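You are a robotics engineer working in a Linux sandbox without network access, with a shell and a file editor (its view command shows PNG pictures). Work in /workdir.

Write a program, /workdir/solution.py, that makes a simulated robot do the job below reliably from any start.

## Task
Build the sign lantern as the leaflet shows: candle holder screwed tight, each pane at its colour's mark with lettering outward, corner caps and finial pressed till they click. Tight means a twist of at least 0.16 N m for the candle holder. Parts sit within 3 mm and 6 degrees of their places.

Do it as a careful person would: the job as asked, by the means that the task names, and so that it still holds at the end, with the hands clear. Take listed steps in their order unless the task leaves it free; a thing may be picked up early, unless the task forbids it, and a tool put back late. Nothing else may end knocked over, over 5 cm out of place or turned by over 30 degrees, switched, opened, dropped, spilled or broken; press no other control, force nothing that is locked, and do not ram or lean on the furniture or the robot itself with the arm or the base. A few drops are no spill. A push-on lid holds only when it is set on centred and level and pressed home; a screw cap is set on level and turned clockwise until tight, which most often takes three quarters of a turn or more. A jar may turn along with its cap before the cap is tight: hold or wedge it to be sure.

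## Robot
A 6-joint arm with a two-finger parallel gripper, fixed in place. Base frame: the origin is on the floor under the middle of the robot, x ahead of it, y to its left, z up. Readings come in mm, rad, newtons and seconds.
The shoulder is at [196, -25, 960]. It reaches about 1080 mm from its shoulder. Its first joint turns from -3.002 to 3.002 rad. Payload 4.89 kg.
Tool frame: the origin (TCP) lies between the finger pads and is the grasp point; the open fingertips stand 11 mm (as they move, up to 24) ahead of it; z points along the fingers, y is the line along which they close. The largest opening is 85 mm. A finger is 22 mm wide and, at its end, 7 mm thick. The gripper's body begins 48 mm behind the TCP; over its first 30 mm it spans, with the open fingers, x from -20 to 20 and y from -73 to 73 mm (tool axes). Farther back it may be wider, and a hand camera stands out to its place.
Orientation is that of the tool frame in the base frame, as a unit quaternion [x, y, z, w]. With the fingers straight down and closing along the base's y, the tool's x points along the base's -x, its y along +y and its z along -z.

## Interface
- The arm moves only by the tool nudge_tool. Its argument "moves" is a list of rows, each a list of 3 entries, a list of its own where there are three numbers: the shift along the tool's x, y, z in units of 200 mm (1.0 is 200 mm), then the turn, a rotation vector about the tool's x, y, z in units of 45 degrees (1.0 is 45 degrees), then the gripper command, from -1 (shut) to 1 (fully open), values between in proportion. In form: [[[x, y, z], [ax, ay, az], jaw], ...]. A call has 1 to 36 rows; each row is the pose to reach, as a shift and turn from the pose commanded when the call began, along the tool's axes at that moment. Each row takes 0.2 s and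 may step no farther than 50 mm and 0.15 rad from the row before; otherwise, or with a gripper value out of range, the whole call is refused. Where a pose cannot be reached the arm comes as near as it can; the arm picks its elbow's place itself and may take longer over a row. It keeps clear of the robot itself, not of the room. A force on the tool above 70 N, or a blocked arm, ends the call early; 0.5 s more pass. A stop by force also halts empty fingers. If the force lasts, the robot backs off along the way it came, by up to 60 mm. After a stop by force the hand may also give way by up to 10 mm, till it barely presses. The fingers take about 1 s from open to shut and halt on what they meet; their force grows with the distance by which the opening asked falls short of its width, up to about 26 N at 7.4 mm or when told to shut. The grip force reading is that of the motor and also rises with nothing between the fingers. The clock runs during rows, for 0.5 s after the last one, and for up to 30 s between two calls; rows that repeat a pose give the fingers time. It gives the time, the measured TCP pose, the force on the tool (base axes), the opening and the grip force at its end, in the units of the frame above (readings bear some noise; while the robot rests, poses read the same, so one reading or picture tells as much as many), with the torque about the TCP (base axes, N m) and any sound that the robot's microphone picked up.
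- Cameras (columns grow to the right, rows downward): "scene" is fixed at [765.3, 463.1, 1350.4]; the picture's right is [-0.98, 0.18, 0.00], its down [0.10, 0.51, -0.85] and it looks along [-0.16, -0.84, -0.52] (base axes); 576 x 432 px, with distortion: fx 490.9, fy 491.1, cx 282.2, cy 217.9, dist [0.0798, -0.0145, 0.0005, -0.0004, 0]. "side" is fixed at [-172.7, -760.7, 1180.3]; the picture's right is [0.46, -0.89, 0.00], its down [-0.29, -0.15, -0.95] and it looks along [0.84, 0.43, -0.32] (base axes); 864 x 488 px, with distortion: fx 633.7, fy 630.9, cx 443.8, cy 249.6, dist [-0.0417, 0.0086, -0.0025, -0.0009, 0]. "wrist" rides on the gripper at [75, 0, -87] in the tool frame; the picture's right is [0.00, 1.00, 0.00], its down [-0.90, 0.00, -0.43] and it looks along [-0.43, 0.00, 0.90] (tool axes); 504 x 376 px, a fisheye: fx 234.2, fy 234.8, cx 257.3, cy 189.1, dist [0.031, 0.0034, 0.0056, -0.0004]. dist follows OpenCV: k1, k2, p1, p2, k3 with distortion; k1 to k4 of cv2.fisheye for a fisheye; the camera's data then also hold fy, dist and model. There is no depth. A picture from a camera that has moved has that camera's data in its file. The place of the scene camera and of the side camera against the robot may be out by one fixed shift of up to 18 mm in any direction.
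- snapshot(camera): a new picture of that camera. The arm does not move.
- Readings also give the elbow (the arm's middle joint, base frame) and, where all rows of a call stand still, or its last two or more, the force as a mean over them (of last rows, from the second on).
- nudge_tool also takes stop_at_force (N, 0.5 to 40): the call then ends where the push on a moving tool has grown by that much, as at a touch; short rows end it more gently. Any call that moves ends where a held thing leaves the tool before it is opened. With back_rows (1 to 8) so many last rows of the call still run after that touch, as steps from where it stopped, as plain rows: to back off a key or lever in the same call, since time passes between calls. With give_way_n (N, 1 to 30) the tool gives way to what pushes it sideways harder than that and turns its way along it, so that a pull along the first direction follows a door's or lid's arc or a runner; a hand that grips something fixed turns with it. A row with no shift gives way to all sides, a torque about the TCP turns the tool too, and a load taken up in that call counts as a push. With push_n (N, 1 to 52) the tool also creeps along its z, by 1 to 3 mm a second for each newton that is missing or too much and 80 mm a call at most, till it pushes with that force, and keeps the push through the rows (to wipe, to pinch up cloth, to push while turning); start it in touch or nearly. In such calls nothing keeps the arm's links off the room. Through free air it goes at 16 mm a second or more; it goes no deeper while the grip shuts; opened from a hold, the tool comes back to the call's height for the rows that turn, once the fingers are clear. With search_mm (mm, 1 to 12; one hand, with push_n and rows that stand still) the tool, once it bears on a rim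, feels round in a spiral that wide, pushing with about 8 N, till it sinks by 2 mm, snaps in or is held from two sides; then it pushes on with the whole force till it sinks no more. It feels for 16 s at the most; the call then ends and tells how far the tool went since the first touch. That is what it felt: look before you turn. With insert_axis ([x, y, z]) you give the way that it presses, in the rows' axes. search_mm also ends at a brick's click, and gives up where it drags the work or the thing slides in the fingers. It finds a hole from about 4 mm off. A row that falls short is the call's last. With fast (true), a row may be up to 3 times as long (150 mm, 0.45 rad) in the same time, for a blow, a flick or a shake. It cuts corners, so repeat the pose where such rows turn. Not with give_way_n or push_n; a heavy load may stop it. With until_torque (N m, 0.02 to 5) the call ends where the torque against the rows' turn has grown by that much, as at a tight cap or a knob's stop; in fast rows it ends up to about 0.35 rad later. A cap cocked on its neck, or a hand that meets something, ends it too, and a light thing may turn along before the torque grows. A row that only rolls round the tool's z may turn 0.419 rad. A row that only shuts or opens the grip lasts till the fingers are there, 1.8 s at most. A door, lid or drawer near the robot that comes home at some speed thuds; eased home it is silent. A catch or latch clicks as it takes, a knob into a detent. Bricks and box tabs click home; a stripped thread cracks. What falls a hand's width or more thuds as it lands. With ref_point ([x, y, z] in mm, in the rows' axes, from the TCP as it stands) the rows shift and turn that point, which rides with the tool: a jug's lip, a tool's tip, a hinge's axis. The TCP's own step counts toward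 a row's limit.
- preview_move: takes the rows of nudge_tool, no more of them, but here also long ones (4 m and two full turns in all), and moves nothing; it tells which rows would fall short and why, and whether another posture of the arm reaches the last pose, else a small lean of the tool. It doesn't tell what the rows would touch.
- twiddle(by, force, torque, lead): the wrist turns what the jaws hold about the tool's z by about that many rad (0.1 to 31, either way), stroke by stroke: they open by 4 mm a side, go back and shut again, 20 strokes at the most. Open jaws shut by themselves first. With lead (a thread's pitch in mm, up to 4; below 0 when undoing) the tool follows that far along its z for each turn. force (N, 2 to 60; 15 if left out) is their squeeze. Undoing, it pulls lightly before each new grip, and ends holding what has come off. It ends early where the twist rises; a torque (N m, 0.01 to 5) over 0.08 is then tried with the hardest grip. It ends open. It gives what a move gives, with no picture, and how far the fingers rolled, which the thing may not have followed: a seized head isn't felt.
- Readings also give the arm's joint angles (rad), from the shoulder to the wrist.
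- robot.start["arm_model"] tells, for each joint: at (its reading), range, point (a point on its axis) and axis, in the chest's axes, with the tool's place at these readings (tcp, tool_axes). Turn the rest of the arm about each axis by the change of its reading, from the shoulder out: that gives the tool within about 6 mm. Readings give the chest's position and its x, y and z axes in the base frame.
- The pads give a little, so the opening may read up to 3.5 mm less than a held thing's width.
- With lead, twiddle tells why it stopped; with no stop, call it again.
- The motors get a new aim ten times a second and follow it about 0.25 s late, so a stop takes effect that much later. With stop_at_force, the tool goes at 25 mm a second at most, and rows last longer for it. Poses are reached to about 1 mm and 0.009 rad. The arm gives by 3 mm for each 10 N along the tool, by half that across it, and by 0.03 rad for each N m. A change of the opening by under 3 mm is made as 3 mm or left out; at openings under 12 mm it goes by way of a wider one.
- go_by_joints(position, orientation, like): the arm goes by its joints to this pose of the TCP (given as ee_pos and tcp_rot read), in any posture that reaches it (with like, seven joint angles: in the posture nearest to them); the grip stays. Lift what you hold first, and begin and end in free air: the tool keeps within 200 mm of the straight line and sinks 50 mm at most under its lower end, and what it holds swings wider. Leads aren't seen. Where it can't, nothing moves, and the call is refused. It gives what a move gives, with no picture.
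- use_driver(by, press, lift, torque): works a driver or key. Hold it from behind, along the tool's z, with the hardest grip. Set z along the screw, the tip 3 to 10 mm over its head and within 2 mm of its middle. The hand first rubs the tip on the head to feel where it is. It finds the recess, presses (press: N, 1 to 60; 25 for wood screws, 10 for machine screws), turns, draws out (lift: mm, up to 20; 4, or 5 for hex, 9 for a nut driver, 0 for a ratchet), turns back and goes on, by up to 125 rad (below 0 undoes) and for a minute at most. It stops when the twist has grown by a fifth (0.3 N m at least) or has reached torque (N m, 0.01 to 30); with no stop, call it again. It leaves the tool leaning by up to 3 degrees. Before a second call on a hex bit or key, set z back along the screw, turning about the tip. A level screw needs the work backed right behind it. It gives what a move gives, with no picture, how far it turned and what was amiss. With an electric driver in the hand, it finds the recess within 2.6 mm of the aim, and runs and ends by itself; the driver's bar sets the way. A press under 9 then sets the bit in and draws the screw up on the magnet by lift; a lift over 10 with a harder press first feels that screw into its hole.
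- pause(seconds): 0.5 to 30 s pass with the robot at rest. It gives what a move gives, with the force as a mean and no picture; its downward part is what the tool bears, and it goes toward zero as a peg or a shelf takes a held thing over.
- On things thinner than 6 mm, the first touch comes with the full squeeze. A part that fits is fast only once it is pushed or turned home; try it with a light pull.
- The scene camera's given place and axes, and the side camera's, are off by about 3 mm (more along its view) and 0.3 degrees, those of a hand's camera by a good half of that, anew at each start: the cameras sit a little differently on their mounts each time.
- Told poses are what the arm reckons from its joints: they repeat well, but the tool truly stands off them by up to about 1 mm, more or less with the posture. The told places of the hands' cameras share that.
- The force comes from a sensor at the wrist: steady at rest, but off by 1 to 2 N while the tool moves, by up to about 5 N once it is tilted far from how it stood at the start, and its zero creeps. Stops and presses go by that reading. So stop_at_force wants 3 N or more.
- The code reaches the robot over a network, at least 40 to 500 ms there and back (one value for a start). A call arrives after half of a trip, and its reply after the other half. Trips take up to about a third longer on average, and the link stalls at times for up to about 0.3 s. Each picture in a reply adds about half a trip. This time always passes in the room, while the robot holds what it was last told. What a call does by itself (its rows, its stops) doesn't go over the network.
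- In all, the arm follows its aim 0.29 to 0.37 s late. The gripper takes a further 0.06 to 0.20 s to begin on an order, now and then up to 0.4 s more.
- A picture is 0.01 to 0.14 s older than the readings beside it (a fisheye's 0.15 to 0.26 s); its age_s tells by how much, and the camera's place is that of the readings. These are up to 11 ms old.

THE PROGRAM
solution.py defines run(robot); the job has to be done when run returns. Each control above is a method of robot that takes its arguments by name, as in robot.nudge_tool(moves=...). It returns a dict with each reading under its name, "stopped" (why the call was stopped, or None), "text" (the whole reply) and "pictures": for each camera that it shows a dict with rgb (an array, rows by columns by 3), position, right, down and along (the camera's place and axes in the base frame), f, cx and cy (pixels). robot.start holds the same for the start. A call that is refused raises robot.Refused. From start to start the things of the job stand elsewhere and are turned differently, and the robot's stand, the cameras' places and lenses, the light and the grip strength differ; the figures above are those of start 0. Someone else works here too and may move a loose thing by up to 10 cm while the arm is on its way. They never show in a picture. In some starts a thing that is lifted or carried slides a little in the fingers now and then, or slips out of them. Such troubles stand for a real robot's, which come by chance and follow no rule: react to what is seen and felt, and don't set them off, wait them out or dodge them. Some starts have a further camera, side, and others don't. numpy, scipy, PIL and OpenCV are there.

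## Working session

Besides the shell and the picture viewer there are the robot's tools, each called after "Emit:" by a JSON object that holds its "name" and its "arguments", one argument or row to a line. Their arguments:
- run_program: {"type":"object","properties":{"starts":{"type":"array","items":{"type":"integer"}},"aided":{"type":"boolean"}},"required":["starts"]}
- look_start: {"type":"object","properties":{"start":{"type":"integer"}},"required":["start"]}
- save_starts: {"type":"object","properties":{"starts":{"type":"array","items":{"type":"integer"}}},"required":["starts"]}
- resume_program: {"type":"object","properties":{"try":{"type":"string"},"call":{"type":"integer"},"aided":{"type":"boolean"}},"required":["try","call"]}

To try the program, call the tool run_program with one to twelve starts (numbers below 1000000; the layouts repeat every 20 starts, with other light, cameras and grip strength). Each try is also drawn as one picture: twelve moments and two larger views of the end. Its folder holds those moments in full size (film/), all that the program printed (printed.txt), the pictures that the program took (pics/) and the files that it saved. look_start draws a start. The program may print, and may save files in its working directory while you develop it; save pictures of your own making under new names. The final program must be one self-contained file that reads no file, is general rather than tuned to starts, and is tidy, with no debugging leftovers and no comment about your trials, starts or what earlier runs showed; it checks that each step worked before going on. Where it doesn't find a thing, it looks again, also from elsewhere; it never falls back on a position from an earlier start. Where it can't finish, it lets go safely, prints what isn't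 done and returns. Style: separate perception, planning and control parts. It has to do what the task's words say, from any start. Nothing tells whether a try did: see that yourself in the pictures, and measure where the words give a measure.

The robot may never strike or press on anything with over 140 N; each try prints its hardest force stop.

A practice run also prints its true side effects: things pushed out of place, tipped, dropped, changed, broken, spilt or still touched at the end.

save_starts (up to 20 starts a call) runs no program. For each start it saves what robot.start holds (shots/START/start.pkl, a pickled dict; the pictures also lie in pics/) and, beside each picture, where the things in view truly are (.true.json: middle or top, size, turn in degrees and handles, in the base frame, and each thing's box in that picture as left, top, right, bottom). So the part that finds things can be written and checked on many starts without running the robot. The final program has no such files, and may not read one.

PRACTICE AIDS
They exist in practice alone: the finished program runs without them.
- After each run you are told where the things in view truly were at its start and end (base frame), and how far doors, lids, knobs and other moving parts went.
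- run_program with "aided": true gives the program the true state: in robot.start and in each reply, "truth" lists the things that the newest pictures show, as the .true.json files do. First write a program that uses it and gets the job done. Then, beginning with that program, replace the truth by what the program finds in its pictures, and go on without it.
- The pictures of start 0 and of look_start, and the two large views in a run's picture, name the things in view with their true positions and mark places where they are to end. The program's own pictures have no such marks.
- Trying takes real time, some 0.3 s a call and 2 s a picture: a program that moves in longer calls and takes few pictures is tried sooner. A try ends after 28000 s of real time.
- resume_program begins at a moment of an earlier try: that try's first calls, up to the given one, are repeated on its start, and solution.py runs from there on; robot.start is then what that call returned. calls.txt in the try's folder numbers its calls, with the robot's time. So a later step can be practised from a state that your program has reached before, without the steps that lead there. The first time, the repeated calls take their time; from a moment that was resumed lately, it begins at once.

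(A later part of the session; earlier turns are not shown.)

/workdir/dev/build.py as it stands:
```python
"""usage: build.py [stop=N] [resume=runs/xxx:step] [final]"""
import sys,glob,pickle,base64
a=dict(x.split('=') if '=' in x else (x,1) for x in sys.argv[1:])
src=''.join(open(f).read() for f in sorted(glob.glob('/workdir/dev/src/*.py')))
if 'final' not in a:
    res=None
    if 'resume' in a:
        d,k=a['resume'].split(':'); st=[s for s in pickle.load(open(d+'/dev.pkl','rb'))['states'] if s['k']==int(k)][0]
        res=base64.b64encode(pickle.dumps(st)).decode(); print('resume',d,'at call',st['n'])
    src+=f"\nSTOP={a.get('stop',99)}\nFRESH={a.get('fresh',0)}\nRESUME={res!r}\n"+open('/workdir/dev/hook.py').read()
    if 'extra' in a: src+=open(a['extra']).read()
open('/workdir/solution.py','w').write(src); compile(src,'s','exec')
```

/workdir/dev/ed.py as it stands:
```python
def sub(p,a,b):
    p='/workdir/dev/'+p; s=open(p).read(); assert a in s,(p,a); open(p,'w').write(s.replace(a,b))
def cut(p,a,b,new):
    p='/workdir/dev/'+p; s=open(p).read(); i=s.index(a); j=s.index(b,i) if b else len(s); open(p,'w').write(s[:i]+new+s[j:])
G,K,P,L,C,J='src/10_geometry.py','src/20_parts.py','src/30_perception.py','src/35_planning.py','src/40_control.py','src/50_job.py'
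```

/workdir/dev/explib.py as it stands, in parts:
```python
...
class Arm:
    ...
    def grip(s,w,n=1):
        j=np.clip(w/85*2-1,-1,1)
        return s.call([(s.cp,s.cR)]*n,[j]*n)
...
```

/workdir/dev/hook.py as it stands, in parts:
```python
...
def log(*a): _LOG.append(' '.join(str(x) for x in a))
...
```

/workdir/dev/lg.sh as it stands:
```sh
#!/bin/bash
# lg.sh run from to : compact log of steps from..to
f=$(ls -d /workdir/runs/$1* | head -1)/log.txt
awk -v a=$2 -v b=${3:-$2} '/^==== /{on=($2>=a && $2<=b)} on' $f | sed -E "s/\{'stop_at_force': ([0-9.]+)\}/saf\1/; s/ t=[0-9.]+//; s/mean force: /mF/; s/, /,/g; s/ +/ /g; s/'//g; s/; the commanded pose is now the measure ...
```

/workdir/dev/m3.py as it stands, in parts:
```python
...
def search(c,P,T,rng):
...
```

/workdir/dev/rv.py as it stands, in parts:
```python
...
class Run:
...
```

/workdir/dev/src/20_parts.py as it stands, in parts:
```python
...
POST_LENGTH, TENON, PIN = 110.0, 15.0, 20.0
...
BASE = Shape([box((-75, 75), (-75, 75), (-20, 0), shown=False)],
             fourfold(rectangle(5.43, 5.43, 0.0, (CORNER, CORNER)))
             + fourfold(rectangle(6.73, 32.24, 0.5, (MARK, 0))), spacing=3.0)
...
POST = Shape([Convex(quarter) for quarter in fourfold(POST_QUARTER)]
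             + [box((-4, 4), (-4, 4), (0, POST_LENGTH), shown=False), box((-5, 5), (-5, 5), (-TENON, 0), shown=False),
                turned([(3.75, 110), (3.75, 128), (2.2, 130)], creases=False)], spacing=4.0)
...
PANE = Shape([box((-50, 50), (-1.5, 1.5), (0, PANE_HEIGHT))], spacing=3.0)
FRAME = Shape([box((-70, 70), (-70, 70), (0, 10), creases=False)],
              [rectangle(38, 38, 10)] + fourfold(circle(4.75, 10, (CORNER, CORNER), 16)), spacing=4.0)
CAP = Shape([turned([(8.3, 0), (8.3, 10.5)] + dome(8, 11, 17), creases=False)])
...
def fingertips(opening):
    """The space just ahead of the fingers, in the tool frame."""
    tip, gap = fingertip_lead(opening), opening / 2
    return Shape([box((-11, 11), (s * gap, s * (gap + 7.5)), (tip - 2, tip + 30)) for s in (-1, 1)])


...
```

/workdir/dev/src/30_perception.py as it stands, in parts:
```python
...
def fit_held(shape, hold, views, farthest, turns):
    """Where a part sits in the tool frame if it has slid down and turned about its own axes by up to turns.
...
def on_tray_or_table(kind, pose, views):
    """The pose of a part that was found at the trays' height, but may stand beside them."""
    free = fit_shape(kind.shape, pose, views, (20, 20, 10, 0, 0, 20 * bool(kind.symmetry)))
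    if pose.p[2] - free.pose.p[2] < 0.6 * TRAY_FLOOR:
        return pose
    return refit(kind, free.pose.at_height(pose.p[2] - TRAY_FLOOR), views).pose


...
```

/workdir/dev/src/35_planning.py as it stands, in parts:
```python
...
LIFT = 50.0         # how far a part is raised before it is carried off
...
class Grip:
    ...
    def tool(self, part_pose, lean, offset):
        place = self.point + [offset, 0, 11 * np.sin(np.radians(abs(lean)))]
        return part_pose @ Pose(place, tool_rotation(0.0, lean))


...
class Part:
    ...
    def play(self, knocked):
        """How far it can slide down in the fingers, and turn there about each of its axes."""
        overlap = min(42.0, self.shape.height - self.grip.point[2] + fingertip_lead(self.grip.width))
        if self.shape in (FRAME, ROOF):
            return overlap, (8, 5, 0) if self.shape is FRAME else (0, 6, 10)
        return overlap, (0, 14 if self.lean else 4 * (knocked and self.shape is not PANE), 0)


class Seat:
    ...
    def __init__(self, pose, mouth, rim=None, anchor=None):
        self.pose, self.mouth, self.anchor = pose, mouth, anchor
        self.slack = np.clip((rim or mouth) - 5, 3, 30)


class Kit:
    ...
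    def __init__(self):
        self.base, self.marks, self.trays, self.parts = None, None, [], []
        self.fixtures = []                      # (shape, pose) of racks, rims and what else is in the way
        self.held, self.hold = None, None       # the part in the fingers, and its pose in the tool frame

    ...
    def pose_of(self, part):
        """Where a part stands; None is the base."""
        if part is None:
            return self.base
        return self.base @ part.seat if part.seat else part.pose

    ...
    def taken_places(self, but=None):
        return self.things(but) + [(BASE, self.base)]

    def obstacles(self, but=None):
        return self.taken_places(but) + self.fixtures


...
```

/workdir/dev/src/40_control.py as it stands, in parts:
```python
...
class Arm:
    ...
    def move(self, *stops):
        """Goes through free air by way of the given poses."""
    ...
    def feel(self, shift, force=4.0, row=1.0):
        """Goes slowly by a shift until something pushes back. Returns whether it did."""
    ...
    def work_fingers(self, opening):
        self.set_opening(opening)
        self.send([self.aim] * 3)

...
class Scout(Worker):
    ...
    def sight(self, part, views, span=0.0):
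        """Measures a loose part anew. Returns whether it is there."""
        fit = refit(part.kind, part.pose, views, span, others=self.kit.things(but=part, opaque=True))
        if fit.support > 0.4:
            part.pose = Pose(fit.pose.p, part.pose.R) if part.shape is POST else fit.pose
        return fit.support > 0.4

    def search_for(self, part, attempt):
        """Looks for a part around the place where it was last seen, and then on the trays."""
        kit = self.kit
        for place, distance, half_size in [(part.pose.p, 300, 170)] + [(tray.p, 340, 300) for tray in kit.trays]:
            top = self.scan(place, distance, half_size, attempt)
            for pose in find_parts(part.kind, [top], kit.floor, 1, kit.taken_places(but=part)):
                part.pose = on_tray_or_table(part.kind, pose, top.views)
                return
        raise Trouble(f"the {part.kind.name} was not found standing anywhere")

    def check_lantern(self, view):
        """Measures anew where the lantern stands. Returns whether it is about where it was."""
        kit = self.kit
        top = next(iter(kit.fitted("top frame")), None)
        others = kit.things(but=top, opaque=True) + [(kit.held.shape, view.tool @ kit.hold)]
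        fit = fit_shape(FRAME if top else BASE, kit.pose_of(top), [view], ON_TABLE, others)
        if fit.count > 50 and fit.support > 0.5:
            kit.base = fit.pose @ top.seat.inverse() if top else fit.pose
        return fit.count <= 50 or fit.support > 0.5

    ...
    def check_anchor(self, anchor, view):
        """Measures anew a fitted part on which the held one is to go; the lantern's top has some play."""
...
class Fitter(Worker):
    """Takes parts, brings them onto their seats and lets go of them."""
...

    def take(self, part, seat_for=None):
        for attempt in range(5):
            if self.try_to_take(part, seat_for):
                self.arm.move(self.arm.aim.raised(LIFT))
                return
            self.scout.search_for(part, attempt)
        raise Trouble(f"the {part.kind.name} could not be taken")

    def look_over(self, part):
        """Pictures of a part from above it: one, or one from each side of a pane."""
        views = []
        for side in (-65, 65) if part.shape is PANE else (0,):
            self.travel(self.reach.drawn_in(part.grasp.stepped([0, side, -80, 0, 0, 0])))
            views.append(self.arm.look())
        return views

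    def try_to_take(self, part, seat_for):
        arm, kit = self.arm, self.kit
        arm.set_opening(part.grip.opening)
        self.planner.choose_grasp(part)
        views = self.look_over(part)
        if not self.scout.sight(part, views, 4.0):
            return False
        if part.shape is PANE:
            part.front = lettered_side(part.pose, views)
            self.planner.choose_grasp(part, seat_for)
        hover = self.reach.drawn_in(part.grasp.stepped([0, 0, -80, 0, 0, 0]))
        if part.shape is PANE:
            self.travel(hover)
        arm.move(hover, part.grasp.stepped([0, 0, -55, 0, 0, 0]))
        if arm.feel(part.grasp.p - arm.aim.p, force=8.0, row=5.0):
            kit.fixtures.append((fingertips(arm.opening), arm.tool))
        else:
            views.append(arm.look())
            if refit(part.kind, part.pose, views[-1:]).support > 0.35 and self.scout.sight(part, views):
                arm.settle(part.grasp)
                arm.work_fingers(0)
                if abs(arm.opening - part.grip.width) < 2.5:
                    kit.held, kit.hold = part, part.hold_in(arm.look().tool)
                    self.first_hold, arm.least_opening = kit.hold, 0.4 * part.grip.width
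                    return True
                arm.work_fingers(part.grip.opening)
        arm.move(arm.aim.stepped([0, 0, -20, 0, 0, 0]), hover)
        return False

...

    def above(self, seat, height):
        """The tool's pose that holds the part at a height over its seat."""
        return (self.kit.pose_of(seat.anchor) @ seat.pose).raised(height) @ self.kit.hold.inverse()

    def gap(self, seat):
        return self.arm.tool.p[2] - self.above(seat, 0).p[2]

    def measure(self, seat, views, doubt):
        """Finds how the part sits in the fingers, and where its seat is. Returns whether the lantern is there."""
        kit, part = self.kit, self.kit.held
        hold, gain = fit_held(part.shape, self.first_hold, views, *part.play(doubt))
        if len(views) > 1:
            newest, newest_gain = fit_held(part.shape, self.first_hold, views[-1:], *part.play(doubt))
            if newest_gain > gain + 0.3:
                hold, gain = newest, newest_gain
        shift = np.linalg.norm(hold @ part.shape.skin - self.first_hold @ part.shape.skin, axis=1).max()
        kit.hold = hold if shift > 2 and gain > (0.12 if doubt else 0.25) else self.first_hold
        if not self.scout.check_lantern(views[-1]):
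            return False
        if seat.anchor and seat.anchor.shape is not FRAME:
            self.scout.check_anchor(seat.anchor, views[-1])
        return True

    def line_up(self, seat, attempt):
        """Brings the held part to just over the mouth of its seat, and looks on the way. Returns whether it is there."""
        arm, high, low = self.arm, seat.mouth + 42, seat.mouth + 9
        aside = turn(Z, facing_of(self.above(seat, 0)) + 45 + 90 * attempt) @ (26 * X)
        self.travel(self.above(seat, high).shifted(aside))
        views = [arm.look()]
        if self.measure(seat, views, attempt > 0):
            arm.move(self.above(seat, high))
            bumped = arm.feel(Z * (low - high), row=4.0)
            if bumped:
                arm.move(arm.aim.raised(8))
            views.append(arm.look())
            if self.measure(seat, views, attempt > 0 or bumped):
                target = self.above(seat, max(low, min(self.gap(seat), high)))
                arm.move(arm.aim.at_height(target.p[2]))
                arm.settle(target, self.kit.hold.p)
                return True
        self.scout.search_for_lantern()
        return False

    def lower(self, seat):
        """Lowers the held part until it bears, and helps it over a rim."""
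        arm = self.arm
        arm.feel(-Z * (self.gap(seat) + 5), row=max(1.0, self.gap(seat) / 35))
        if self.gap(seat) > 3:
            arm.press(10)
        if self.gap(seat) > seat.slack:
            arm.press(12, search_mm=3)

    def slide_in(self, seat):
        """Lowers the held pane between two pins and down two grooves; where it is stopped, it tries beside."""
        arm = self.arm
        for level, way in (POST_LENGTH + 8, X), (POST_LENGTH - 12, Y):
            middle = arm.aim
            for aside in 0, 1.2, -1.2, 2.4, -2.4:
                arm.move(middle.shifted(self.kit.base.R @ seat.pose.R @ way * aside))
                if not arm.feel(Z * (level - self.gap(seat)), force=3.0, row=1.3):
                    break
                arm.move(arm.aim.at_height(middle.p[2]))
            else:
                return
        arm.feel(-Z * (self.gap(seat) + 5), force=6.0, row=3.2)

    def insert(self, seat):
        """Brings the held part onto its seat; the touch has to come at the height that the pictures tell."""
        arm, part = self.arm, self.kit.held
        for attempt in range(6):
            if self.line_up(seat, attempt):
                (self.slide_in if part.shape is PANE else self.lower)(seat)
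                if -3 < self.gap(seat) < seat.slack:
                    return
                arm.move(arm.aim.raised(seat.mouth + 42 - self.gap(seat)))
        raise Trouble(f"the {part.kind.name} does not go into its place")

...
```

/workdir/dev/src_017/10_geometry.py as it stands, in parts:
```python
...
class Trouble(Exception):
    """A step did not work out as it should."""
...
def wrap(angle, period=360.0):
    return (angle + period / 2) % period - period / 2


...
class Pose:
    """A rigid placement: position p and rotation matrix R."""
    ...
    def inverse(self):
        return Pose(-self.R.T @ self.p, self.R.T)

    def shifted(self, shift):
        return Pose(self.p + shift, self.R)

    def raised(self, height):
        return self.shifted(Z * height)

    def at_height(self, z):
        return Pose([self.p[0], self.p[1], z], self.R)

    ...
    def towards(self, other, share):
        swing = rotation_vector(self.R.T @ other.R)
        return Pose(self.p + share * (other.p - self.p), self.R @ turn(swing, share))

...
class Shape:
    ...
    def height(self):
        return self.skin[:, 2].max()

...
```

View /workdir/tmp/a.png

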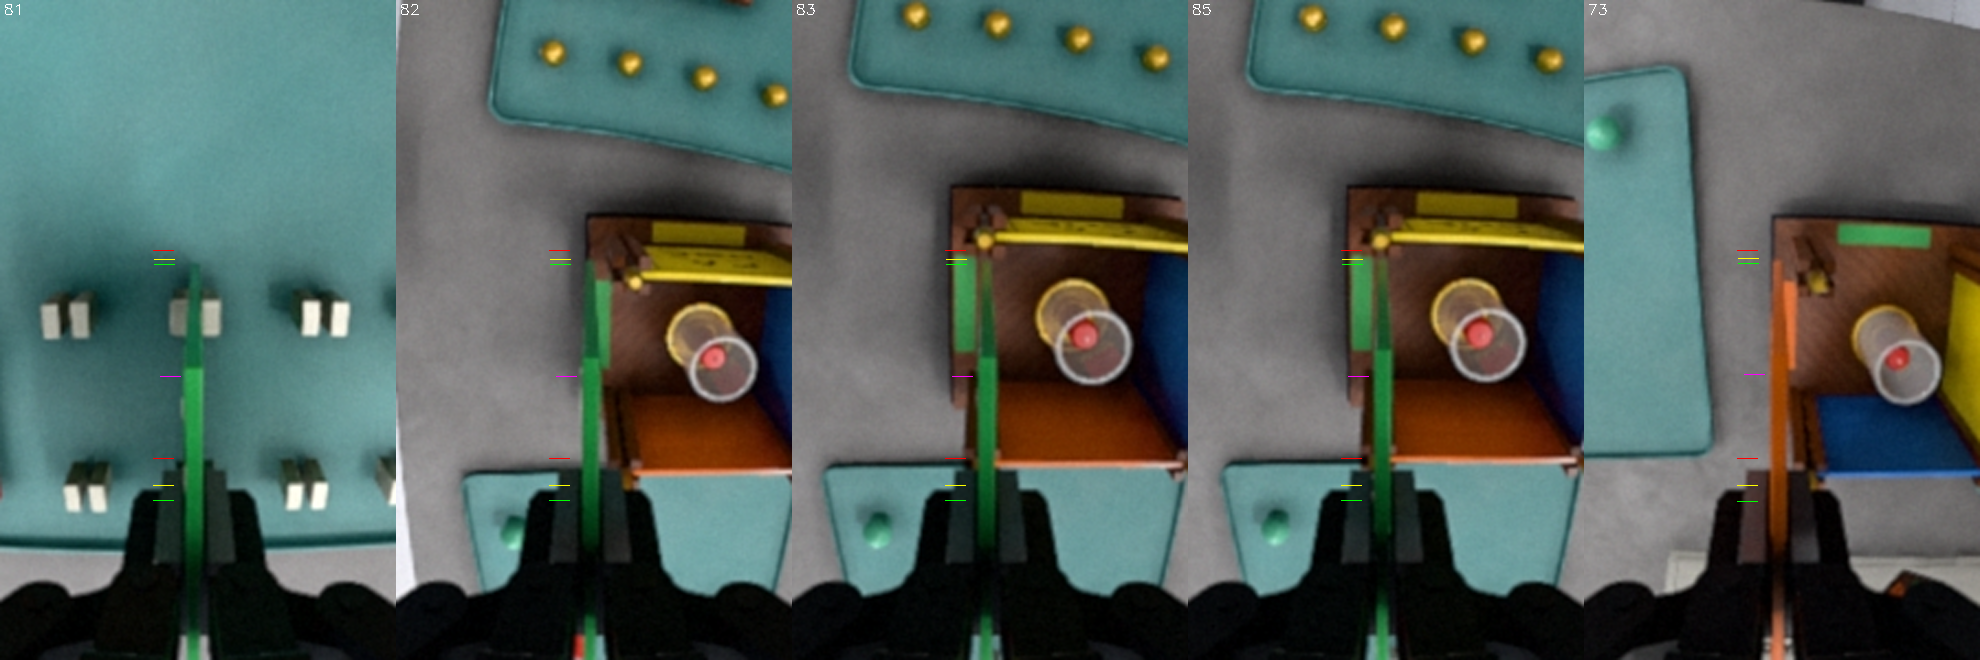

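```bash
cd /workdir && W=150 dev/lg.sh 019_start53 10 11 | sed -n '/took lean/,/gap/p' | cut -c1-130; W=150 dev/lg.sh 017_start43 9 10 | sed -n '/took lean/,/gap/p' | grep -v settle | cut -c1-130; grep -h -B0 "took lean [1-9-]" runs/01[679]*/log.txt | sort | uniq -c; for f in runs/01[679]*/log.txt; do awk -v f=$f '/^====/{s=$0} /took lean [1-9-]/{if (s ~ /pane/) print f,s,$0}' $f; done
```

```text
 took lean 10 offset 0
#303 travel.move n=24 p=[502.0,-530.2,1026.6] r=131.7/6.5,-7.2 F=[0.2,-0.3,-1.1] T=[0.03,0.0,-0.03] w=2.9/26.7 
#304 LOOK 73 fit_pane.insert.line_up [ 502.2 -529.9 1026.4]
 held PANE gain 0.04 foot [ 1. -0. 2.3] swing 0.0,-0.0,-0.0 views 1 sw (0,14,0)
 fit BASE [ 570.3 -494.4 757.9] yaw -48.1 tilt 0.0 sup 0.79/76 d=[-0.22,0.26,0.0] r=[0. 0. 0.3]
#305 line_up.move n=5 p=[529.9,-531.1,1026.4] r=132.2/6.7,-7.2 F=[0.2,0.0,-1.4] T=[-0.04,0.0,-0.02] w=2.9/27.1 
#306 line_up.feel n=9 saf4.0 p=[530.2,-531.6,993.6] r=132.2/6.6,-7.2 F=[0.3,0.1,-0.9] T=[-0.02,0.02,-0.03] w=2.9/27.0 
#307 LOOK 74 fit_pane.insert.line_up [ 530. -531.4 993.5]
 held PANE gain 0.00 foot [ 0.9 -0. 1. ] swing -0.0,-0.3,-0.0 views 2 sw (0,14,0)
 held PANE gain 0.50 foot [ 6.4 -0. 3.1] swing 0.0,-2.0,-0.0 views 1 sw (0,14,0)
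 fit BASE [ 569.6 -494.9 757.9] yaw -48.5 tilt 0.0 sup 0.79/96 d=[-0.73,-0.48,0.0] r=[ 0. 0. -0.4]
#308 line_up.move n=1 p=[530.2,-531.6,993.6] r=132.2/6.6,-7.2 F=[0.5,0.2,-1.1] T=[-0.03,0.06,-0.04] w=2.9/26.6 mF[0.42,0.22,-1.0]
#309 settle.move n=5 p=[530.4,-533.6,993.3] r=131.7/7.8,-8.6 F=[0.6,1.2,-1.2] T=[-0.19,0.06,-0.05] w=2.9/27.4 
#310 slide_in.move n=1 p=[530.4,-533.6,993.3] r=131.7/7.8,-8.6 F=[0.8,1.1,-1.0] T=[-0.16,0.11,-0.05] w=2.9/27.0 mF[0.87,1.12,-1.1]
#311 slide_in.feel n=19 saf3.0 p=[530.7,-533.8,982.8] r=131.7/7.8,-8.6 F=[-0.1,0.9,0.7] T=[-0.16,-0.05,-0.02] w=2.9/26.6 stopped i
#312 slide_in.move n=5 p=[530.6,-534.1,993.1] r=131.7/7.8,-8.6 F=[0.6,0.5,-0.9] T=[-0.09,0.05,-0.05] w=2.9/26.9 
#313 slide_in.move n=5 p=[528.8,-532.8,993.5] r=131.7/7.8,-8.6 F=[0.3,0.6,-1.3] T=[-0.1,0.01,-0.05] w=2.9/27.2 
#314 slide_in.feel n=19 saf3.0 p=[529.3,-532.9,969.7] r=131.7/7.8,-8.6 F=[-0.5,0.3,-0.7] T=[-0.07,-0.07,0.0] w=2.9/27.1 
#315 slide_in.move n=1 p=[529.2,-532.9,969.8] r=131.7/7.8,-8.6 F=[-0.5,0.5,-0.7] T=[-0.08,-0.06,-0.01] w=2.9/27.2 mF[-0.35,0.35,-0
#316 slide_in.feel n=16 saf3.0 p=[529.6,-532.7,949.4] r=131.7/7.8,-8.6 F=[0.1,0.3,-0.3] T=[-0.03,-0.01,-0.02] w=2.9/27.1 
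#317 slide_in.feel n=33 saf6.0 p=[528.5,-531.4,855.2] r=131.7/7.6,-8.4 F=[-0.4,1.2,0.4] T=[0.04,0.06,0.0] w=2.9/26.9 stopped in ro
 gap 3.6 off [-2.5 3. ]
 took lean 0 offset 0
#336 travel.move n=20 p=[532.9,-426.6,1024.3] r=41.9/0.2,0.2 F=[0.0,0.2,-2.0] T=[-0.04,-0.04,-0.03] w=2.9/27.5 
#337 LOOK 80 fit_pane.insert.line_up [ 533.1 -426.8 1024.3]
 held PANE gain -0.10 foot [ 0. 0. -0.5] swing -0.0,0.0,-0.0 views 1 sw (0,0,0)
 fit BASE [ 569.3 -494.1 757.9] yaw -48.3 tilt 0.0 sup 0.76/76 d=[-0.32,0.79,0.0] r=[0. 0. 0.2]
#338 line_up.move n=5 p=[533.4,-452.5,1024.9] r=41.9/0.2,0.2 F=[0.4,-0.3,-1.3] T=[0.03,0.07,-0.01] w=2.9/26.7 
#339 line_up.feel n=9 saf4.0 p=[533.6,-453.0,992.0] r=41.9/0.2,0.2 F=[0.1,0.0,-1.2] T=[-0.02,0.0,0.0] w=2.9/26.8 
#340 LOOK 81 fit_pane.insert.line_up [ 533.5 -452.7 992.2]
 held PANE gain -0.06 foot [ 0. 0. -0.5] swing -0.0,0.0,-0.0 views 2 sw (0,0,0)
 held PANE gain -0.03 foot [ 0. 0. -0.5] swing -0.0,0.0,-0.0 views 1 sw (0,0,0)
 fit BASE [ 569. -493.7 757.9] yaw -48.4 tilt 0.0 sup 0.89/91 d=[-0.26,0.33,0.0] r=[ 0. 0. -0.1]
#341 line_up.move n=5 p=[533.5,-452.9,992.2] r=41.9/0.2,0.2 F=[0.6,0.2,-1.0] T=[-0.05,0.07,0.0] w=2.9/27.1 
#342 settle.move n=5 p=[532.5,-452.3,993.0] r=41.9/0.2,0.2 F=[0.5,0.1,-1.2] T=[-0.03,0.06,-0.03] w=2.9/27.1 
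#343 slide_in.move n=1 p=[532.5,-452.3,993.0] r=41.9/0.2,0.2 F=[0.2,0.0,-1.3] T=[-0.01,0.01,-0.02] w=2.9/26.6 mF[0.34,-0.01,-1.35]
#344 slide_in.feel n=18 saf3.0 p=[532.0,-452.7,970.5] r=41.9/0.2,0.2 F=[0.6,0.0,-0.3] T=[-0.01,0.06,0.0] w=2.9/27.6 
#345 slide_in.move n=1 p=[532.1,-452.7,970.3] r=41.9/0.2,0.2 F=[0.5,0.2,-0.3] T=[-0.04,0.05,-0.01] w=2.9/26.8 mF[0.52,0.04,-0.42]
#346 slide_in.feel n=16 saf3.0 p=[532.6,-452.6,950.2] r=41.9/0.2,0.2 F=[0.4,-0.6,-1.1] T=[0.08,0.06,0.0] w=2.9/27.2 
#347 slide_in.feel n=33 saf6.0 p=[531.7,-452.8,852.7] r=41.9/0.2,0.2 F=[0.8,0.3,-0.4] T=[-0.05,0.09,-0.02] w=2.9/27.4 stopped in r
 gap 0.3 off [-0.9 -0.2]
 took lean 0
#274 travel.move n=29 p=[607.1,-392.8,1023.8] r=201.8/-0.0,0.1 F=[0.7,0.2,-1.7] T=[-0.03,0.1,0.02] w=2.8/25.3 
#275 travel.move n=6 p=[647.0,-372.3,1024.5] r=228.5/-0.3,0.0 F=[-0.1,-0.4,-1.5] T=[0.04,0.01,-0.01] w=2.8/24.9 
#276 LOOK 66 fit_pane.insert.line_up [ 647. -372.5 1024.5]
 held PANE gain -0.02 foot [-0. 0. 1.2] swing 0.0,0.0,-0.0 views 1 sw (0,0,0)
 fit BASE [ 607.3 -314.2 757.8] yaw -42.3 tilt 0.0 sup 0.98/125 d=[0.9,-1.7,0.0] r=[ 0. 0. -0.3]
#277 line_up.move n=5 p=[647.3,-351.2,1023.8] r=228.4/-0.3,0.0 F=[0.4,-0.4,-0.8] T=[0.05,0.04,0.02] w=2.8/24.9 
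#278 line_up.feel n=9 saf4.0 p=[647.5,-351.8,991.5] r=228.4/-0.3,0.0 F=[0.5,-0.6,-1.0] T=[0.1,0.09,0.03] w=2.8/25.2 
#279 LOOK 67 fit_pane.insert.line_up [ 648.1 -352. 991.2]
 held PANE gain -0.01 foot [-0. 0. 1.2] swing 0.0,0.0,-0.0 views 2 sw (0,0,0)
 held PANE gain 0.00 foot [-0. 0. 1.2] swing 0.0,0.0,-0.0 views 1 sw (0,0,0)
 fit BASE [ 608.3 -313.9 757.8] yaw -42.0 tilt 0.0 sup 0.80/133 d=[0.94,0.27,0.0] r=[0. 0. 0.2]
#280 line_up.move n=1 p=[647.5,-351.8,991.6] r=228.4/-0.3,0.0 F=[0.3,-0.1,-0.8] T=[0.03,0.04,0.02] w=2.8/25.1 mF[0.64,-0.41,-0.75]
#283 slide_in.move n=1 p=[649.0,-351.7,990.6] r=227.9/-0.3,0.0 F=[0.3,-0.2,-1.1] T=[0.04,0.05,0.03] w=2.8/24.8 mF[0.12,-0.32,-1.04
#284 slide_in.feel n=16 saf3.0 p=[649.2,-351.8,970.7] r=227.9/-0.4,0.1 F=[0.9,-0.6,-0.9] T=[0.1,0.13,0.02] w=2.8/25.0 
#285 slide_in.move n=1 p=[649.2,-351.8,970.9] r=227.9/-0.3,0.0 F=[0.9,-0.6,-0.8] T=[0.09,0.15,0.03] w=2.8/25.9 mF[0.81,-0.64,-0.94
#286 slide_in.feel n=16 saf3.0 p=[649.3,-352.0,962.7] r=227.9/-0.2,0.1 F=[0.2,-0.4,0.0] T=[0.06,0.04,0.0] w=2.8/25.1 stopped in ro
#287 slide_in.move n=5 p=[649.2,-351.9,971.3] r=227.9/-0.3,0.0 F=[0.1,-0.6,-1.4] T=[0.09,0.02,0.01] w=2.8/25.2 
#288 slide_in.move n=5 p=[650.0,-352.3,970.8] r=227.9/-0.3,0.0 F=[0.4,-0.6,-1.7] T=[0.1,0.08,0.01] w=2.8/24.7 
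#289 slide_in.feel n=16 saf3.0 p=[650.3,-352.6,962.7] r=227.9/-0.2,0.1 F=[0.8,-0.3,0.5] T=[0.02,0.11,0.03] w=2.8/24.8 stopped in r
#290 slide_in.move n=5 p=[650.3,-352.6,971.3] r=227.9/-0.3,0.0 F=[-0.2,-0.4,-2.0] T=[0.04,-0.03,0.0] w=2.8/25.2 
#291 slide_in.move n=5 p=[648.0,-350.9,971.5] r=227.9/-0.3,0.0 F=[0.7,0.1,-1.5] T=[-0.02,0.08,-0.01] w=2.8/24.9 
#292 slide_in.feel n=17 saf3.0 p=[648.3,-351.2,950.5] r=227.9/-0.3,0.0 F=[0.2,0.0,-1.1] T=[0.01,0.05,0.01] w=2.8/24.8 
#293 slide_in.feel n=33 saf6.0 p=[647.9,-351.2,852.5] r=227.9/-0.2,0.1 F=[0.5,0.2,0.6] T=[-0.02,0.05,0.02] w=2.8/24.7 stopped in r
 gap -0.0 off [-1.1 0. ]
 took lean 0
#310 travel.move n=24 p=[542.0,-356.1,1024.2] r=138.6/-0.2,0.2 F=[0.4,-0.5,-1.3] T=[0.06,0.04,0.03] w=2.8/24.7 
#311 LOOK 73 fit_pane.insert.line_up [ 542. -355.8 1024.2]
 held PANE gain 0.06 foot [0. 0. 2.3] swing -0.0,-0.0,-0.0 views 1 sw (0,0,0)
 fit BASE [ 607.3 -313.1 757.8] yaw -42.0 tilt 0.0 sup 0.70/77 d=[-0.97,0.79,0.0] r=[0. 0. 0.1]
#312 line_up.move n=5 p=[571.0,-353.6,1025.0] r=138.6/-0.2,0.2 F=[0.6,-0.4,-1.7] T=[0.05,0.08,-0.01] w=2.8/25.2 
#313 line_up.feel n=9 saf4.0 p=[570.8,-353.6,992.3] r=138.6/-0.1,0.0 F=[0.2,0.1,-0.8] T=[-0.01,0.06,0.02] w=2.8/24.8 
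#314 LOOK 74 fit_pane.insert.line_up [ 570.9 -353.7 992.2]
 held PANE gain 0.07 foot [0. 0. 2.8] swing -0.0,-0.0,-0.0 views 2 sw (0,0,0)
 held PANE gain 0.06 foot [0. 0. 2.8] swing -0.0,-0.0,-0.0 views 1 sw (0,0,0)
 fit BASE [ 606.6 -313.4 757.8] yaw -42.2 tilt 0.0 sup 0.85/85 d=[-0.64,-0.29,0.0] r=[ 0. 0. -0.3]
#315 line_up.move n=5 p=[570.7,-353.5,992.3] r=138.6/-0.2,0.1 F=[0.4,-0.2,-1.0] T=[0.02,0.08,0.02] w=2.8/25.5 
#317 slide_in.move n=1 p=[569.4,-354.0,992.3] r=138.1/-0.2,0.1 F=[0.2,0.0,-0.9] T=[0.0,0.04,0.02] w=2.8/25.0 mF[0.15,0.02,-1.06]
#318 slide_in.feel n=17 saf3.0 p=[569.4,-354.0,970.4] r=138.1/-0.2,0.2 F=[0.0,-0.5,-1.3] T=[0.07,0.0,0.02] w=2.8/24.9 
#319 slide_in.move n=1 p=[569.4,-354.0,970.5] r=138.1/-0.2,0.1 F=[0.5,-0.3,-1.2] T=[0.04,0.06,0.02] w=2.8/24.7 mF[0.4,-0.41,-1.21]
#320 slide_in.feel n=16 saf3.0 p=[569.8,-354.2,951.4] r=138.1/-0.2,0.2 F=[0.3,-0.1,-0.8] T=[0.03,0.05,0.03] w=2.8/24.6 
#321 slide_in.feel n=33 saf6.0 p=[569.3,-353.7,852.8] r=138.1/-0.2,0.2 F=[0.9,-0.5,0.1] T=[0.06,0.09,0.01] w=2.8/25.0 stopped in r
 gap 0.1 off [-0.3 0.4]
      1     took lean 10
      2     took lean 10 offset 0
      2     took lean 14
      1     took lean 14 offset 0
      1     took lean 20
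      1     took lean 20 offset 0
      1     took lean 26
      4     took lean 8
      4     took lean 8 offset 0
     16 --
runs/016_start33/log.txt ==== 10 orange pane     took lean 10
runs/019_start53/log.txt ==== 10 orange pane     took lean 10 offset 0
```

```bash
cd /workdir && cat > dev/t9.py <<'E'
import sys; sys.path.insert(0,'/workdir/dev')
from rv import *
import re
rows={}
for d in sorted(glob.glob('runs/01[679]*')):
    r=Run('/workdir/'+d)
    if not r.states: continue
    b0=Pose(*r.states[0]['base']); step=None
    for l in open(d+'/log.txt'):
        if l.startswith('===='): step=int(l.split()[1]); last=None
        m=re.search(r'fit BASE \[(.*?)\] yaw (\S+)',l)
        if m and step: last=np.array(m.group(1).split(),float)[:2]-b0.p[:2]; yaw=wrap(float(m.group(2))-b0.yaw)
        m=re.search(r'gap (\S+) off \[(.*?)\]',l)
        if m and last is not None and abs(float(m.group(1)))<4:
            off=np.array(m.group(2).split(),float)
            rows.setdefault('holder' if step==1 else 'candle' if step==2 else 'chim' if step==3 else 'post' if step<8 else 'pane' if step<12 else 'frame',[]).append([*last,*off,yaw])
for k,v in rows.items():
    v=np.array(v); a,o=v[:,:2],v[:,2:4]
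    print(k,len(v),'view-calib rms',np.sqrt((a**2).sum(1).mean()).round(2),'max',np.linalg.norm(a,axis=1).max().round(1),'off rms',np.sqrt((o**2).sum(1).mean()).round(2),'slope',((a*o).sum()/(a*a).sum()).round(2),'yaw',v[:,4].std().round(2))
E
python dev/t9.py
```

```text
holder 31 view-calib rms 0.39 max 0.9 off rms 0.62 slope -0.8 yaw 0.04
candle 31 view-calib rms 0.38 max 0.8 off rms 0.68 slope -0.6 yaw 0.06
chim 31 view-calib rms 0.36 max 0.7 off rms 0.54 slope -0.22 yaw 0.06
post 123 view-calib rms 0.52 max 1.4 off rms 0.49 slope -0.07 yaw 0.09
pane 124 view-calib rms 0.78 max 1.6 off rms 0.74 slope -0.16 yaw 0.19
frame 30 view-calib rms 1.37 max 2.2 off rms 0.52 slope -0.15 yaw 0.68
```

```bash
cd /workdir && W=170 dev/lg.sh 019_start48 1 2 | head -14 | cut -c1-150; python - <<'E'
import sys; sys.path.insert(0,'dev')
from ed import *
sub(C,'''            kit.base = fit.pose @ top.seat.inverse() if top else fit.pose
''','''            seen = fit.pose @ top.seat.inverse() if top else fit.pose
            shift = np.linalg.norm(seen @ BASE.skin - kit.base @ BASE.skin, axis=1).max()
            kit.base = kit.base.towards(seen, 1.0 if top or shift > 4 else 0.25)
''')
cut(C,'    def above(self','    def line_up(','''    def above(self, seat, height):
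        """The tool's pose that holds the part at a height over its seat."""
        return (self.kit.pose_of(seat.anchor) @ seat.pose).raised(height) @ self.kit.hold.inverse()

    def gap(self, seat):
        """How high the held part is over its seat."""
        return self.arm.tool.p[2] - self.above(seat, 0).p[2]

    def depth(self, seat):
        """How far the tool may have to go down, if the part has slid less than the pictures tell."""
        return self.gap(seat) + max(0.0, (self.arm.tool.R @ (self.first_hold.p - self.kit.hold.p))[2])

    def measure_hold(self, views, doubt):
        """Finds how the part sits in the fingers."""
        part = self.kit.held
        hold, gain = fit_held(part.shape, self.first_hold, views, *part.play(doubt))
        if len(views) > 1:
            newest, newest_gain = fit_held(part.shape, self.first_hold, views[-1:], *part.play(doubt))
            if newest_gain > gain + 0.3:
                hold, gain = newest, newest_gain
        shift = np.linalg.norm(hold @ part.shape.skin - self.first_hold @ part.shape.skin, axis=1).max()
        self.kit.hold = hold if shift > 2 and gain > (0.12 if doubt else 0.25) else self.first_hold

    def measure(self, seat, views, doubt):
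        """Measures the held part and its seat. Returns whether the lantern is there."""
        if self.kit.held.shape is not PANE:     # a pane shows only its edge; the touch tells how far it has slid
            self.measure_hold(views, doubt)
        if not self.scout.check_lantern(views[-1]):
            return False
        if seat.anchor and seat.anchor.shape is not FRAME:
            self.scout.check_anchor(seat.anchor, views[-1])
        return True

''')
sub(C,'arm.feel(-Z * (self.gap(seat) + 5), row=max(1.0, self.gap(seat) / 35))','arm.feel(-Z * (self.depth(seat) + 5), row=max(1.0, self.gap(seat) / 35))')
cut(C,'    def slide_in(','    def insert(','''    def slide_in(self, seat):
        """Lowers the held pane between two pins and down two grooves; where it is stopped, it tries beside."""
        arm, middle = self.arm, self.arm.aim
        for aside in [0 * X] + [step * way for size in (1.2, 2.4) for way in (Y, X) for step in (size, -size)]:
            arm.move(middle.shifted(self.kit.base.R @ seat.pose.R @ aside).at_height(arm.aim.p[2]))
            if not arm.feel(Z * (POST_LENGTH - 12 - self.gap(seat)), force=3.0, row=1.3):
                arm.feel(-Z * (self.gap(seat) + 5), force=6.0, row=3.2)
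                return
            arm.move(arm.aim.raised(5))

''')
sub(C,'''        """Brings the held part onto its seat; the touch has to come at the height that the pictures tell."""''','''        """Brings the held part onto its seat; the touch has to come at the right height."""''')
sub(C,'if -3 < self.gap(seat) < seat.slack:','if self.depth(seat) > -3 and self.gap(seat) < seat.slack:')
sub(L,'np.clip((rim or mouth) - 5, 3, 30)','np.clip((rim or mouth) - 5, 3, 38)')
sub(L,'4 * (knocked and self.shape is not PANE)','4 * knocked')
E
grep -n "level_share" dev/src/*.py
```

```text
==== 1 candle holder
#29 travel.move n=32 p=[462.4,-538.3,839.4] r=89.9/-0.1,0.1 F=[-0.8,0.0,0.3] T=[0.0,-0.11,0.02] w=63.2/0.0 
#30 LOOK 13 take.take.look_over [ 462.6 -538.6 839.3]
 fit HOLDER [ 463.6 -540.5 732.9] yaw 90.0 tilt 0.0 sup 0.77/178 d=[0.81,-2.16,0.0] r=[0. 0. 0.]
#31 take.move n=9 p=[463.0,-540.8,814.4] r=89.9/-0.1,0.1 F=[-1.3,0.2,0.1] T=[-0.03,-0.19,0.02] w=63.2/0.1 
#32 take.feel n=11 saf8.0 p=[463.8,-539.8,764.1] r=89.9/-0.2,0.1 F=[0.9,0.7,1.8] T=[0.04,0.01,-0.03] w=64.4/0.0 stopped in row 11: force
#33 take.move n=10 p=[462.4,-541.3,839.5] r=89.9/-0.1,0.1 F=[-0.7,0.1,-1.0] T=[-0.01,-0.1,0.01] w=63.2/0.0 
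#34 travel.move n=16 p=[478.2,-495.9,940.2] r=71.9/-6.6,-20.9 F=[-1.1,0.1,0.3] T=[0.01,-0.17,0.07] w=63.2/0.1 
#35 LOOK 14 search_for.scan.look_at [ 478.3 -496. 939.9]
#36 travel.move n=19 p=[476.2,-559.4,944.4] r=126.7/2.0,-2.4 F=[-0.9,0.7,-0.3] T=[-0.1,-0.11,0.02] w=63.2/0.1 
#37 LOOK 15 search_for.scan.look_at [ 476.2 -559.1 944.2]
#38 travel.move n=19 p=[415.4,-542.6,939.7] r=181.7/22.0,1.0 F=[-2.0,1.4,-0.8] T=[-0.2,-0.28,-0.07] w=63.2/0.0 
#39 LOOK 16 search_for.scan.look_at [ 415.2 -542.9 939.8]
NOTE found candle holder [ 406.4 -557.9 732.9] yaw 0.0 tilt 0.0
dev/src/30_perception.py:226:def edge_merits(shape, pose, pivot, trials, views, others=(), level_share=None):
dev/src/30_perception.py:229:    level_share is the part of the merit that goes to the edges that lie level in the pictures.
dev/src/30_perception.py:244:    if level_share:
dev/src/30_perception.py:245:        weights = level_share * level / (level.sum() + 1e-6) + (1 - level_share) * weights / max(len(level), 1)
dev/src/30_perception.py:272:        merits = edge_merits(shape, pose, pads, trials, views, level_share=0.6)
```

```bash
cd /workdir && python - <<'E'
import sys; sys.path.insert(0,'dev')
from ed import *
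cut(C,'    def take(self','    def look_over(','''    def take(self, part, seat_for=None):
        for attempt in range(6):
            if self.try_to_take(part, seat_for):
                self.kit.bumps = []
                self.arm.move(self.arm.aim.raised(LIFT))
                return
            place = part.pose.p
            self.scout.search_for(part, attempt)
            if np.linalg.norm(part.pose.p - place) > 5:     # what the fingers met may have been the part itself
                self.kit.bumps = []
        raise Trouble(f"the {part.kind.name} could not be taken")

''')
sub(C,'kit.fixtures.append((fingertips(arm.opening), arm.tool))','kit.bumps.append((fingertips(arm.opening), arm.tool))')
sub(L,'''        self.fixtures = []                      # (shape, pose) of racks, rims and what else is in the way
''','''        self.fixtures, self.bumps = [], []      # (shape, pose) of racks and rims, and of what the fingers ran into
''')
sub(L,'self.taken_places(but) + self.fixtures','self.taken_places(but) + self.fixtures + self.bumps')
sub(C,'''                part.pose = on_tray_or_table(part.kind, pose, top.views)
                return
''','''                if part.shape is POST:      # it can stand only in its rack, and square to it
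                    part.pose = Pose(pose.p, part.pose.R)
                    self.sight(part, top.views, 6.0)
                else:
                    part.pose = on_tray_or_table(part.kind, pose, top.views)
                return
''')
E
cat > dev/x_drop.py <<'E'
import random
_rng = random.Random()
_take = Fitter.take; _dropped = set()
def _t(self, part, seat_for=None):
    _take(self, part, seat_for)
    if id(part) not in _dropped and (part.shape not in (POST, PANE, CAP) or _rng.random() < .6):
        _dropped.add(id(part)); arm = self.arm; h = _rng.uniform(*DROP)
        log(f'NOTE staged drop {h:.0f}'); arm.move(arm.aim.raised(h - LIFT))
        arm.work_fingers(part.grip.width + 3.5); arm.work_fingers(0); arm.move(arm.aim.raised(LIFT))
    _dropped.add(id(part))
Fitter.take = _t
DROP = (25, 60)
E
python dev/build.py extra=dev/x_drop.py
```

```text
(no output)
```

Emit:
{"name": "run_program", "arguments": {
  "starts": [57,48,49,51]
}}

```text
start 57: the program ran to its end; ended at 782 s after 374 calls; force stops 0; side effects: none; picture: runs/020_start57/film.png
truly, at the start (base frame, mm): sign lantern base middle [527.0, -296.0, 751.0], turned -130.0 degrees; sign candle middle [349.0, -392.0, 759.0], turned -128.0 degrees; glass chimney middle [465.0, -483.0, 770.0], turned -128.0 degrees; lantern post middle [854.0, -129.0, 807.0], turned -138.0 degrees; lantern post middle [807.0, -171.0, 807.0], turned -138.0 degrees; lantern post middle [761.0, -212.0, 807.0], turned -138.0 degrees; lantern post middle [715.0, -253.0, 807.0], turned -138.0 degrees; green lantern pane middle [323.0, -553.0, 788.0], turned -128.0 degrees; orange lantern pane middle [391.0, -606.0, 788.0], turned -128.0 degrees; blue lantern pane middle [289.0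, -527.0, 788.0], turned -128.0 degrees; yellow lantern pane middle [357.0, -580.0, 788.0], turned -128.0 degrees; lantern top frame middle [710.0, -41.0, 747.0], turned -138.0 degrees; lantern roof middle [225.0, -477.0, 765.0], turned -128.0 degrees; candle holder middle [402.0, -433.0, 747.0], turned -128.0 degrees; corner cap middle [575.0, -85.0, 743.0], turned -138.0 degrees; corner cap middle [609.0, -124.0, 743.0], turned -138.0 degrees
truly, at the end (base frame, mm): sign lantern base middle [527.0, -296.0, 751.0], turned -130.0 degrees; sign candle middle [527.0, -296.0, 800.0], turned -94.0 degrees; glass chimney middle [527.0, -296.0, 811.0], turned -107.0 degrees; lantern post middle [450.0, -301.0, 816.0], turned -131.0 degrees; lantern post middle [521.0, -218.0, 816.0], turned 139.0 degrees; lantern post middle [533.0, -373.0, 816.0], turned 140.0 degrees; lantern post middle [604.0, -290.0, 816.0], turned 140.0 degrees; green lantern pane middle [325.0, -555.0, 788.0], turned -128.0 degrees; orange lantern pane middle [391.0, -607.0, 788.0], turned -128.0 degrees; blue lantern pane middle [306.0, -543.0, 799.0], turned -128.0 degrees; yellow lantern pane middle [563.0, -254.0, 812.0], turned 139.0 degrees; lantern top frame middle [710.0, -41.0, 747.0], turned -138.0 degrees; lantern roof middle [224.0, -476.0, 765.0], turned -128.0 degrees; candle holder middle [527.0, -296.0, 774.0], turned 49.0 degrees; corner cap middle [575.0, -85.0, 743.0], turned -138.0 degrees; corner cap middle [609.0, -124.0, 743.0], turned -138.0 degrees
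Stopped at blue pane: the blue pane was not found standing anywhere. Not done: blue pane, orange pane, green pane, top frame, corner cap 1, corner cap 2, corner cap 3, corner cap 4, roof, finial.

start 48: the program ran to its end; ended at 767 s after 328 calls; force stops 0; side effects: none; picture: runs/020_start48/film.png
truly, at the start (base frame, mm): sign lantern base middle [601.0, -427.0, 751.0], turned -142.0 degrees; sign candle middle [416.0, -493.0, 759.0], turned -135.0 degrees; glass chimney middle [520.0, -597.0, 770.0], turned -135.0 degrees; lantern post middle [884.0, -236.0, 807.0], turned -135.0 degrees; lantern post middle [840.0, -280.0, 807.0], turned -135.0 degrees; lantern post middle [796.0, -324.0, 807.0], turned -135.0 degrees; lantern post middle [753.0, -367.0, 807.0], turned -135.0 degrees; green lantern pane middle [371.0, -650.0, 788.0], turned -135.0 degrees; orange lantern pane middle [431.0, -711.0, 788.0], turned -135.0 degrees; blue lantern pane middle [340.0, -620.0, 788.0], turned -135.0 degrees; yellow lantern pane middle [401.0, -681.0, 788.0], turned -135.0 degrees; lantern top frame middle [735.0, -155.0, 747.0], turned -135.0 degrees; lantern roof middle [282.0, -562.0, 765.0], turned -135.0 degrees; candle holder middle [463.0, -541.0, 747.0], turned -135.0 degrees; corner cap middle [603.0, -207.0, 743.0], turned -135.0 degrees; corner cap middle [640.0, -244.0, 743.0], turned -135.0 degrees
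truly, at the end (base frame, mm): sign lantern base middle [601.0, -427.0, 751.0], turned -142.0 degrees; sign candle middle [600.0, -427.0, 800.0], turned -118.0 degrees; glass chimney middle [600.0, -428.0, 811.0], turned -127.0 degrees; lantern post middle [884.0, -236.0, 807.0], turned -135.0 degrees; lantern post middle [840.0, -280.0, 807.0], turned -135.0 degrees; lantern post middle [748.0, -379.0, 760.0], turned -131.0 degrees; lantern post middle [678.0, -436.0, 816.0], turned 129.0 degrees; green lantern pane middle [371.0, -650.0, 788.0], turned -135.0 degrees; orange lantern pane middle [431.0, -711.0, 788.0], turned -135.0 degrees; blue lantern pane middle [340.0, -620.0, 788.0], turned -135.0 degrees; yellow lantern pane middle [401.0, -681.0, 788.0], turned -135.0 degrees; lantern top frame middle [735.0, -155.0, 747.0], turned -135.0 degrees; lantern roof middle [282.0, -562.0, 765.0], turned -135.0 degrees; candle holder middle [601.0, -427.0, 774.0], turned 7.0 degrees; corner cap middle [603.0, -207.0, 743.0], turned -135.0 degrees; corner cap middle [640.0, -244.0, 743.0], turned -135.0 degrees
Stopped at post 2: the post does not go into its place. Not done: post 2, post 3, post 4, yellow pane, blue pane, orange pane, green pane, top frame, corner cap 1, corner cap 2, corner cap 3, corner cap 4, roof, finial.

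start 49: the program ran to its end; ended at 736 s after 305 calls; force stops 0; side effects: none; picture: runs/020_start49/film.png
truly, at the start (base frame, mm): sign lantern base middle [648.0, -272.0, 751.0], turned -149.0 degrees; sign candle middle [510.0, -396.0, 759.0], turned -130.0 degrees; glass chimney middle [622.0, -491.0, 770.0], turned -130.0 degrees; lantern post middle [998.0, -132.0, 807.0], turned -135.0 degrees; lantern post middle [953.0, -176.0, 807.0], turned -135.0 degrees; lantern post middle [909.0, -219.0, 807.0], turned -135.0 degrees; lantern post middle [865.0, -263.0, 807.0], turned -135.0 degrees; green lantern pane middle [478.0, -556.0, 788.0], turned -130.0 degrees; orange lantern pane middle [544.0, -611.0, 788.0], turned -130.0 degrees; blue lantern pane middle [445.0, -528.0, 788.0], turned -130.0 degrees; yellow lantern pane middle [511.0, -584.0, 788.0], turned -130.0 degrees; lantern top frame middle [850.0, -51.0, 747.0], turned -135.0 degrees; lantern roof middle [402.0, -452.0, 765.0], turned -22.0 degrees; candle holder middle [561.0, -439.0, 747.0], turned -130.0 degrees; corner cap middle [717.0, -101.0, 743.0], turned -135.0 degrees; corner cap middle [754.0, -138.0, 743.0], turned -135.0 degrees
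truly, at the end (base frame, mm): sign lantern base middle [648.0, -272.0, 751.0], turned -149.0 degrees; sign candle middle [648.0, -272.0, 800.0], turned -109.0 degrees; glass chimney middle [648.0, -273.0, 811.0], turned -113.0 degrees; lantern post middle [998.0, -132.0, 807.0], turned -135.0 degrees; lantern post middle [953.0, -176.0, 807.0], turned -135.0 degrees; lantern post middle [724.0, -290.0, 816.0], turned 121.0 degrees; lantern post middle [865.0, -263.0, 807.0], turned -142.0 degrees; green lantern pane middle [478.0, -556.0, 788.0], turned -130.0 degrees; orange lantern pane middle [544.0, -611.0, 788.0], turned -130.0 degrees; blue lantern pane middle [445.0, -528.0, 788.0], turned -130.0 degrees; yellow lantern pane middle [511.0, -584.0, 788.0], turned -130.0 degrees; lantern top frame middle [850.0, -51.0, 747.0], turned -135.0 degrees; lantern roof middle [402.0, -452.0, 765.0], turned -22.0 degrees; candle holder middle [648.0, -272.0, 774.0], turned -18.0 degrees; corner cap middle [717.0, -101.0, 743.0], turned -135.0 degrees; corner cap middle [754.0, -138.0, 743.0], turned -135.0 degrees
Stopped at post 2: the post does not go into its place. Not done: post 2, post 3, post 4, yellow pane, blue pane, orange pane, green pane, top frame, corner cap 1, corner cap 2, corner cap 3, corner cap 4, roof, finial.

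start 51: the program ran to its end; ended at 722 s after 315 calls; force stops 0; side effects: none; picture: runs/020_start51/film.png
truly, at the start (base frame, mm): sign lantern base middle [556.0, -326.0, 751.0], turned 57.0 degrees; sign candle middle [400.0, -431.0, 759.0], turned -132.0 degrees; glass chimney middle [509.0, -530.0, 770.0], turned -132.0 degrees; lantern post middle [883.0, -169.0, 807.0], turned -136.0 degrees; lantern post middle [838.0, -212.0, 807.0], turned -136.0 degrees; lantern post middle [794.0, -255.0, 807.0], turned -136.0 degrees; lantern post middle [749.0, -298.0, 807.0], turned -136.0 degrees; green lantern pane middle [363.0, -590.0, 788.0], turned -132.0 degrees; orange lantern pane middle [426.0, -648.0, 788.0], turned -132.0 degrees; blue lantern pane middle [331.0, -562.0, 788.0], turned -132.0 degrees; yellow lantern pane middle [395.0, -619.0, 788.0], turned -132.0 degrees; lantern top frame middle [736.0, -86.0, 747.0], turned -136.0 degrees; lantern roof middle [270.0, -507.0, 765.0], turned -132.0 degrees; candle holder middle [450.0, -476.0, 747.0], turned -132.0 degrees; corner cap middle [603.0, -135.0, 743.0], turned -136.0 degrees; corner cap middle [639.0, -172.0, 743.0], turned -136.0 degrees
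truly, at the end (base frame, mm): sign lantern base middle [556.0, -326.0, 751.0], turned 57.0 degrees; sign candle middle [556.0, -326.0, 800.0], turned -117.0 degrees; glass chimney middle [557.0, -326.0, 811.0], turned -120.0 degrees; lantern post middle [883.0, -169.0, 807.0], turned -136.0 degrees; lantern post middle [632.0, -309.0, 816.0], turned 147.0 degrees; lantern post middle [731.0, -211.0, 749.0], turned -46.0 degrees; lantern post middle [572.0, -402.0, 816.0], turned 146.0 degrees; green lantern pane middle [363.0, -590.0, 788.0], turned -132.0 degrees; orange lantern pane middle [426.0, -648.0, 788.0], turned -132.0 degrees; blue lantern pane middle [331.0, -562.0, 788.0], turned -132.0 degrees; yellow lantern pane middle [395.0, -619.0, 788.0], turned -132.0 degrees; lantern top frame middle [736.0, -85.0, 747.0], turned -136.0 degrees; lantern roof middle [270.0, -507.0, 765.0], turned -132.0 degrees; candle holder middle [556.0, -326.0, 774.0], turned 57.0 degrees; corner cap middle [603.0, -135.0, 743.0], turned -136.0 degrees; corner cap middle [639.0, -172.0, 743.0], turned -136.0 degrees
Stopped at post 3: the post was not found standing anywhere. Not done: post 3, post 4, yellow pane, blue pane, orange pane, green pane, top frame, corner cap 1, corner cap 2, corner cap 3, corner cap 4, roof, finial.
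```

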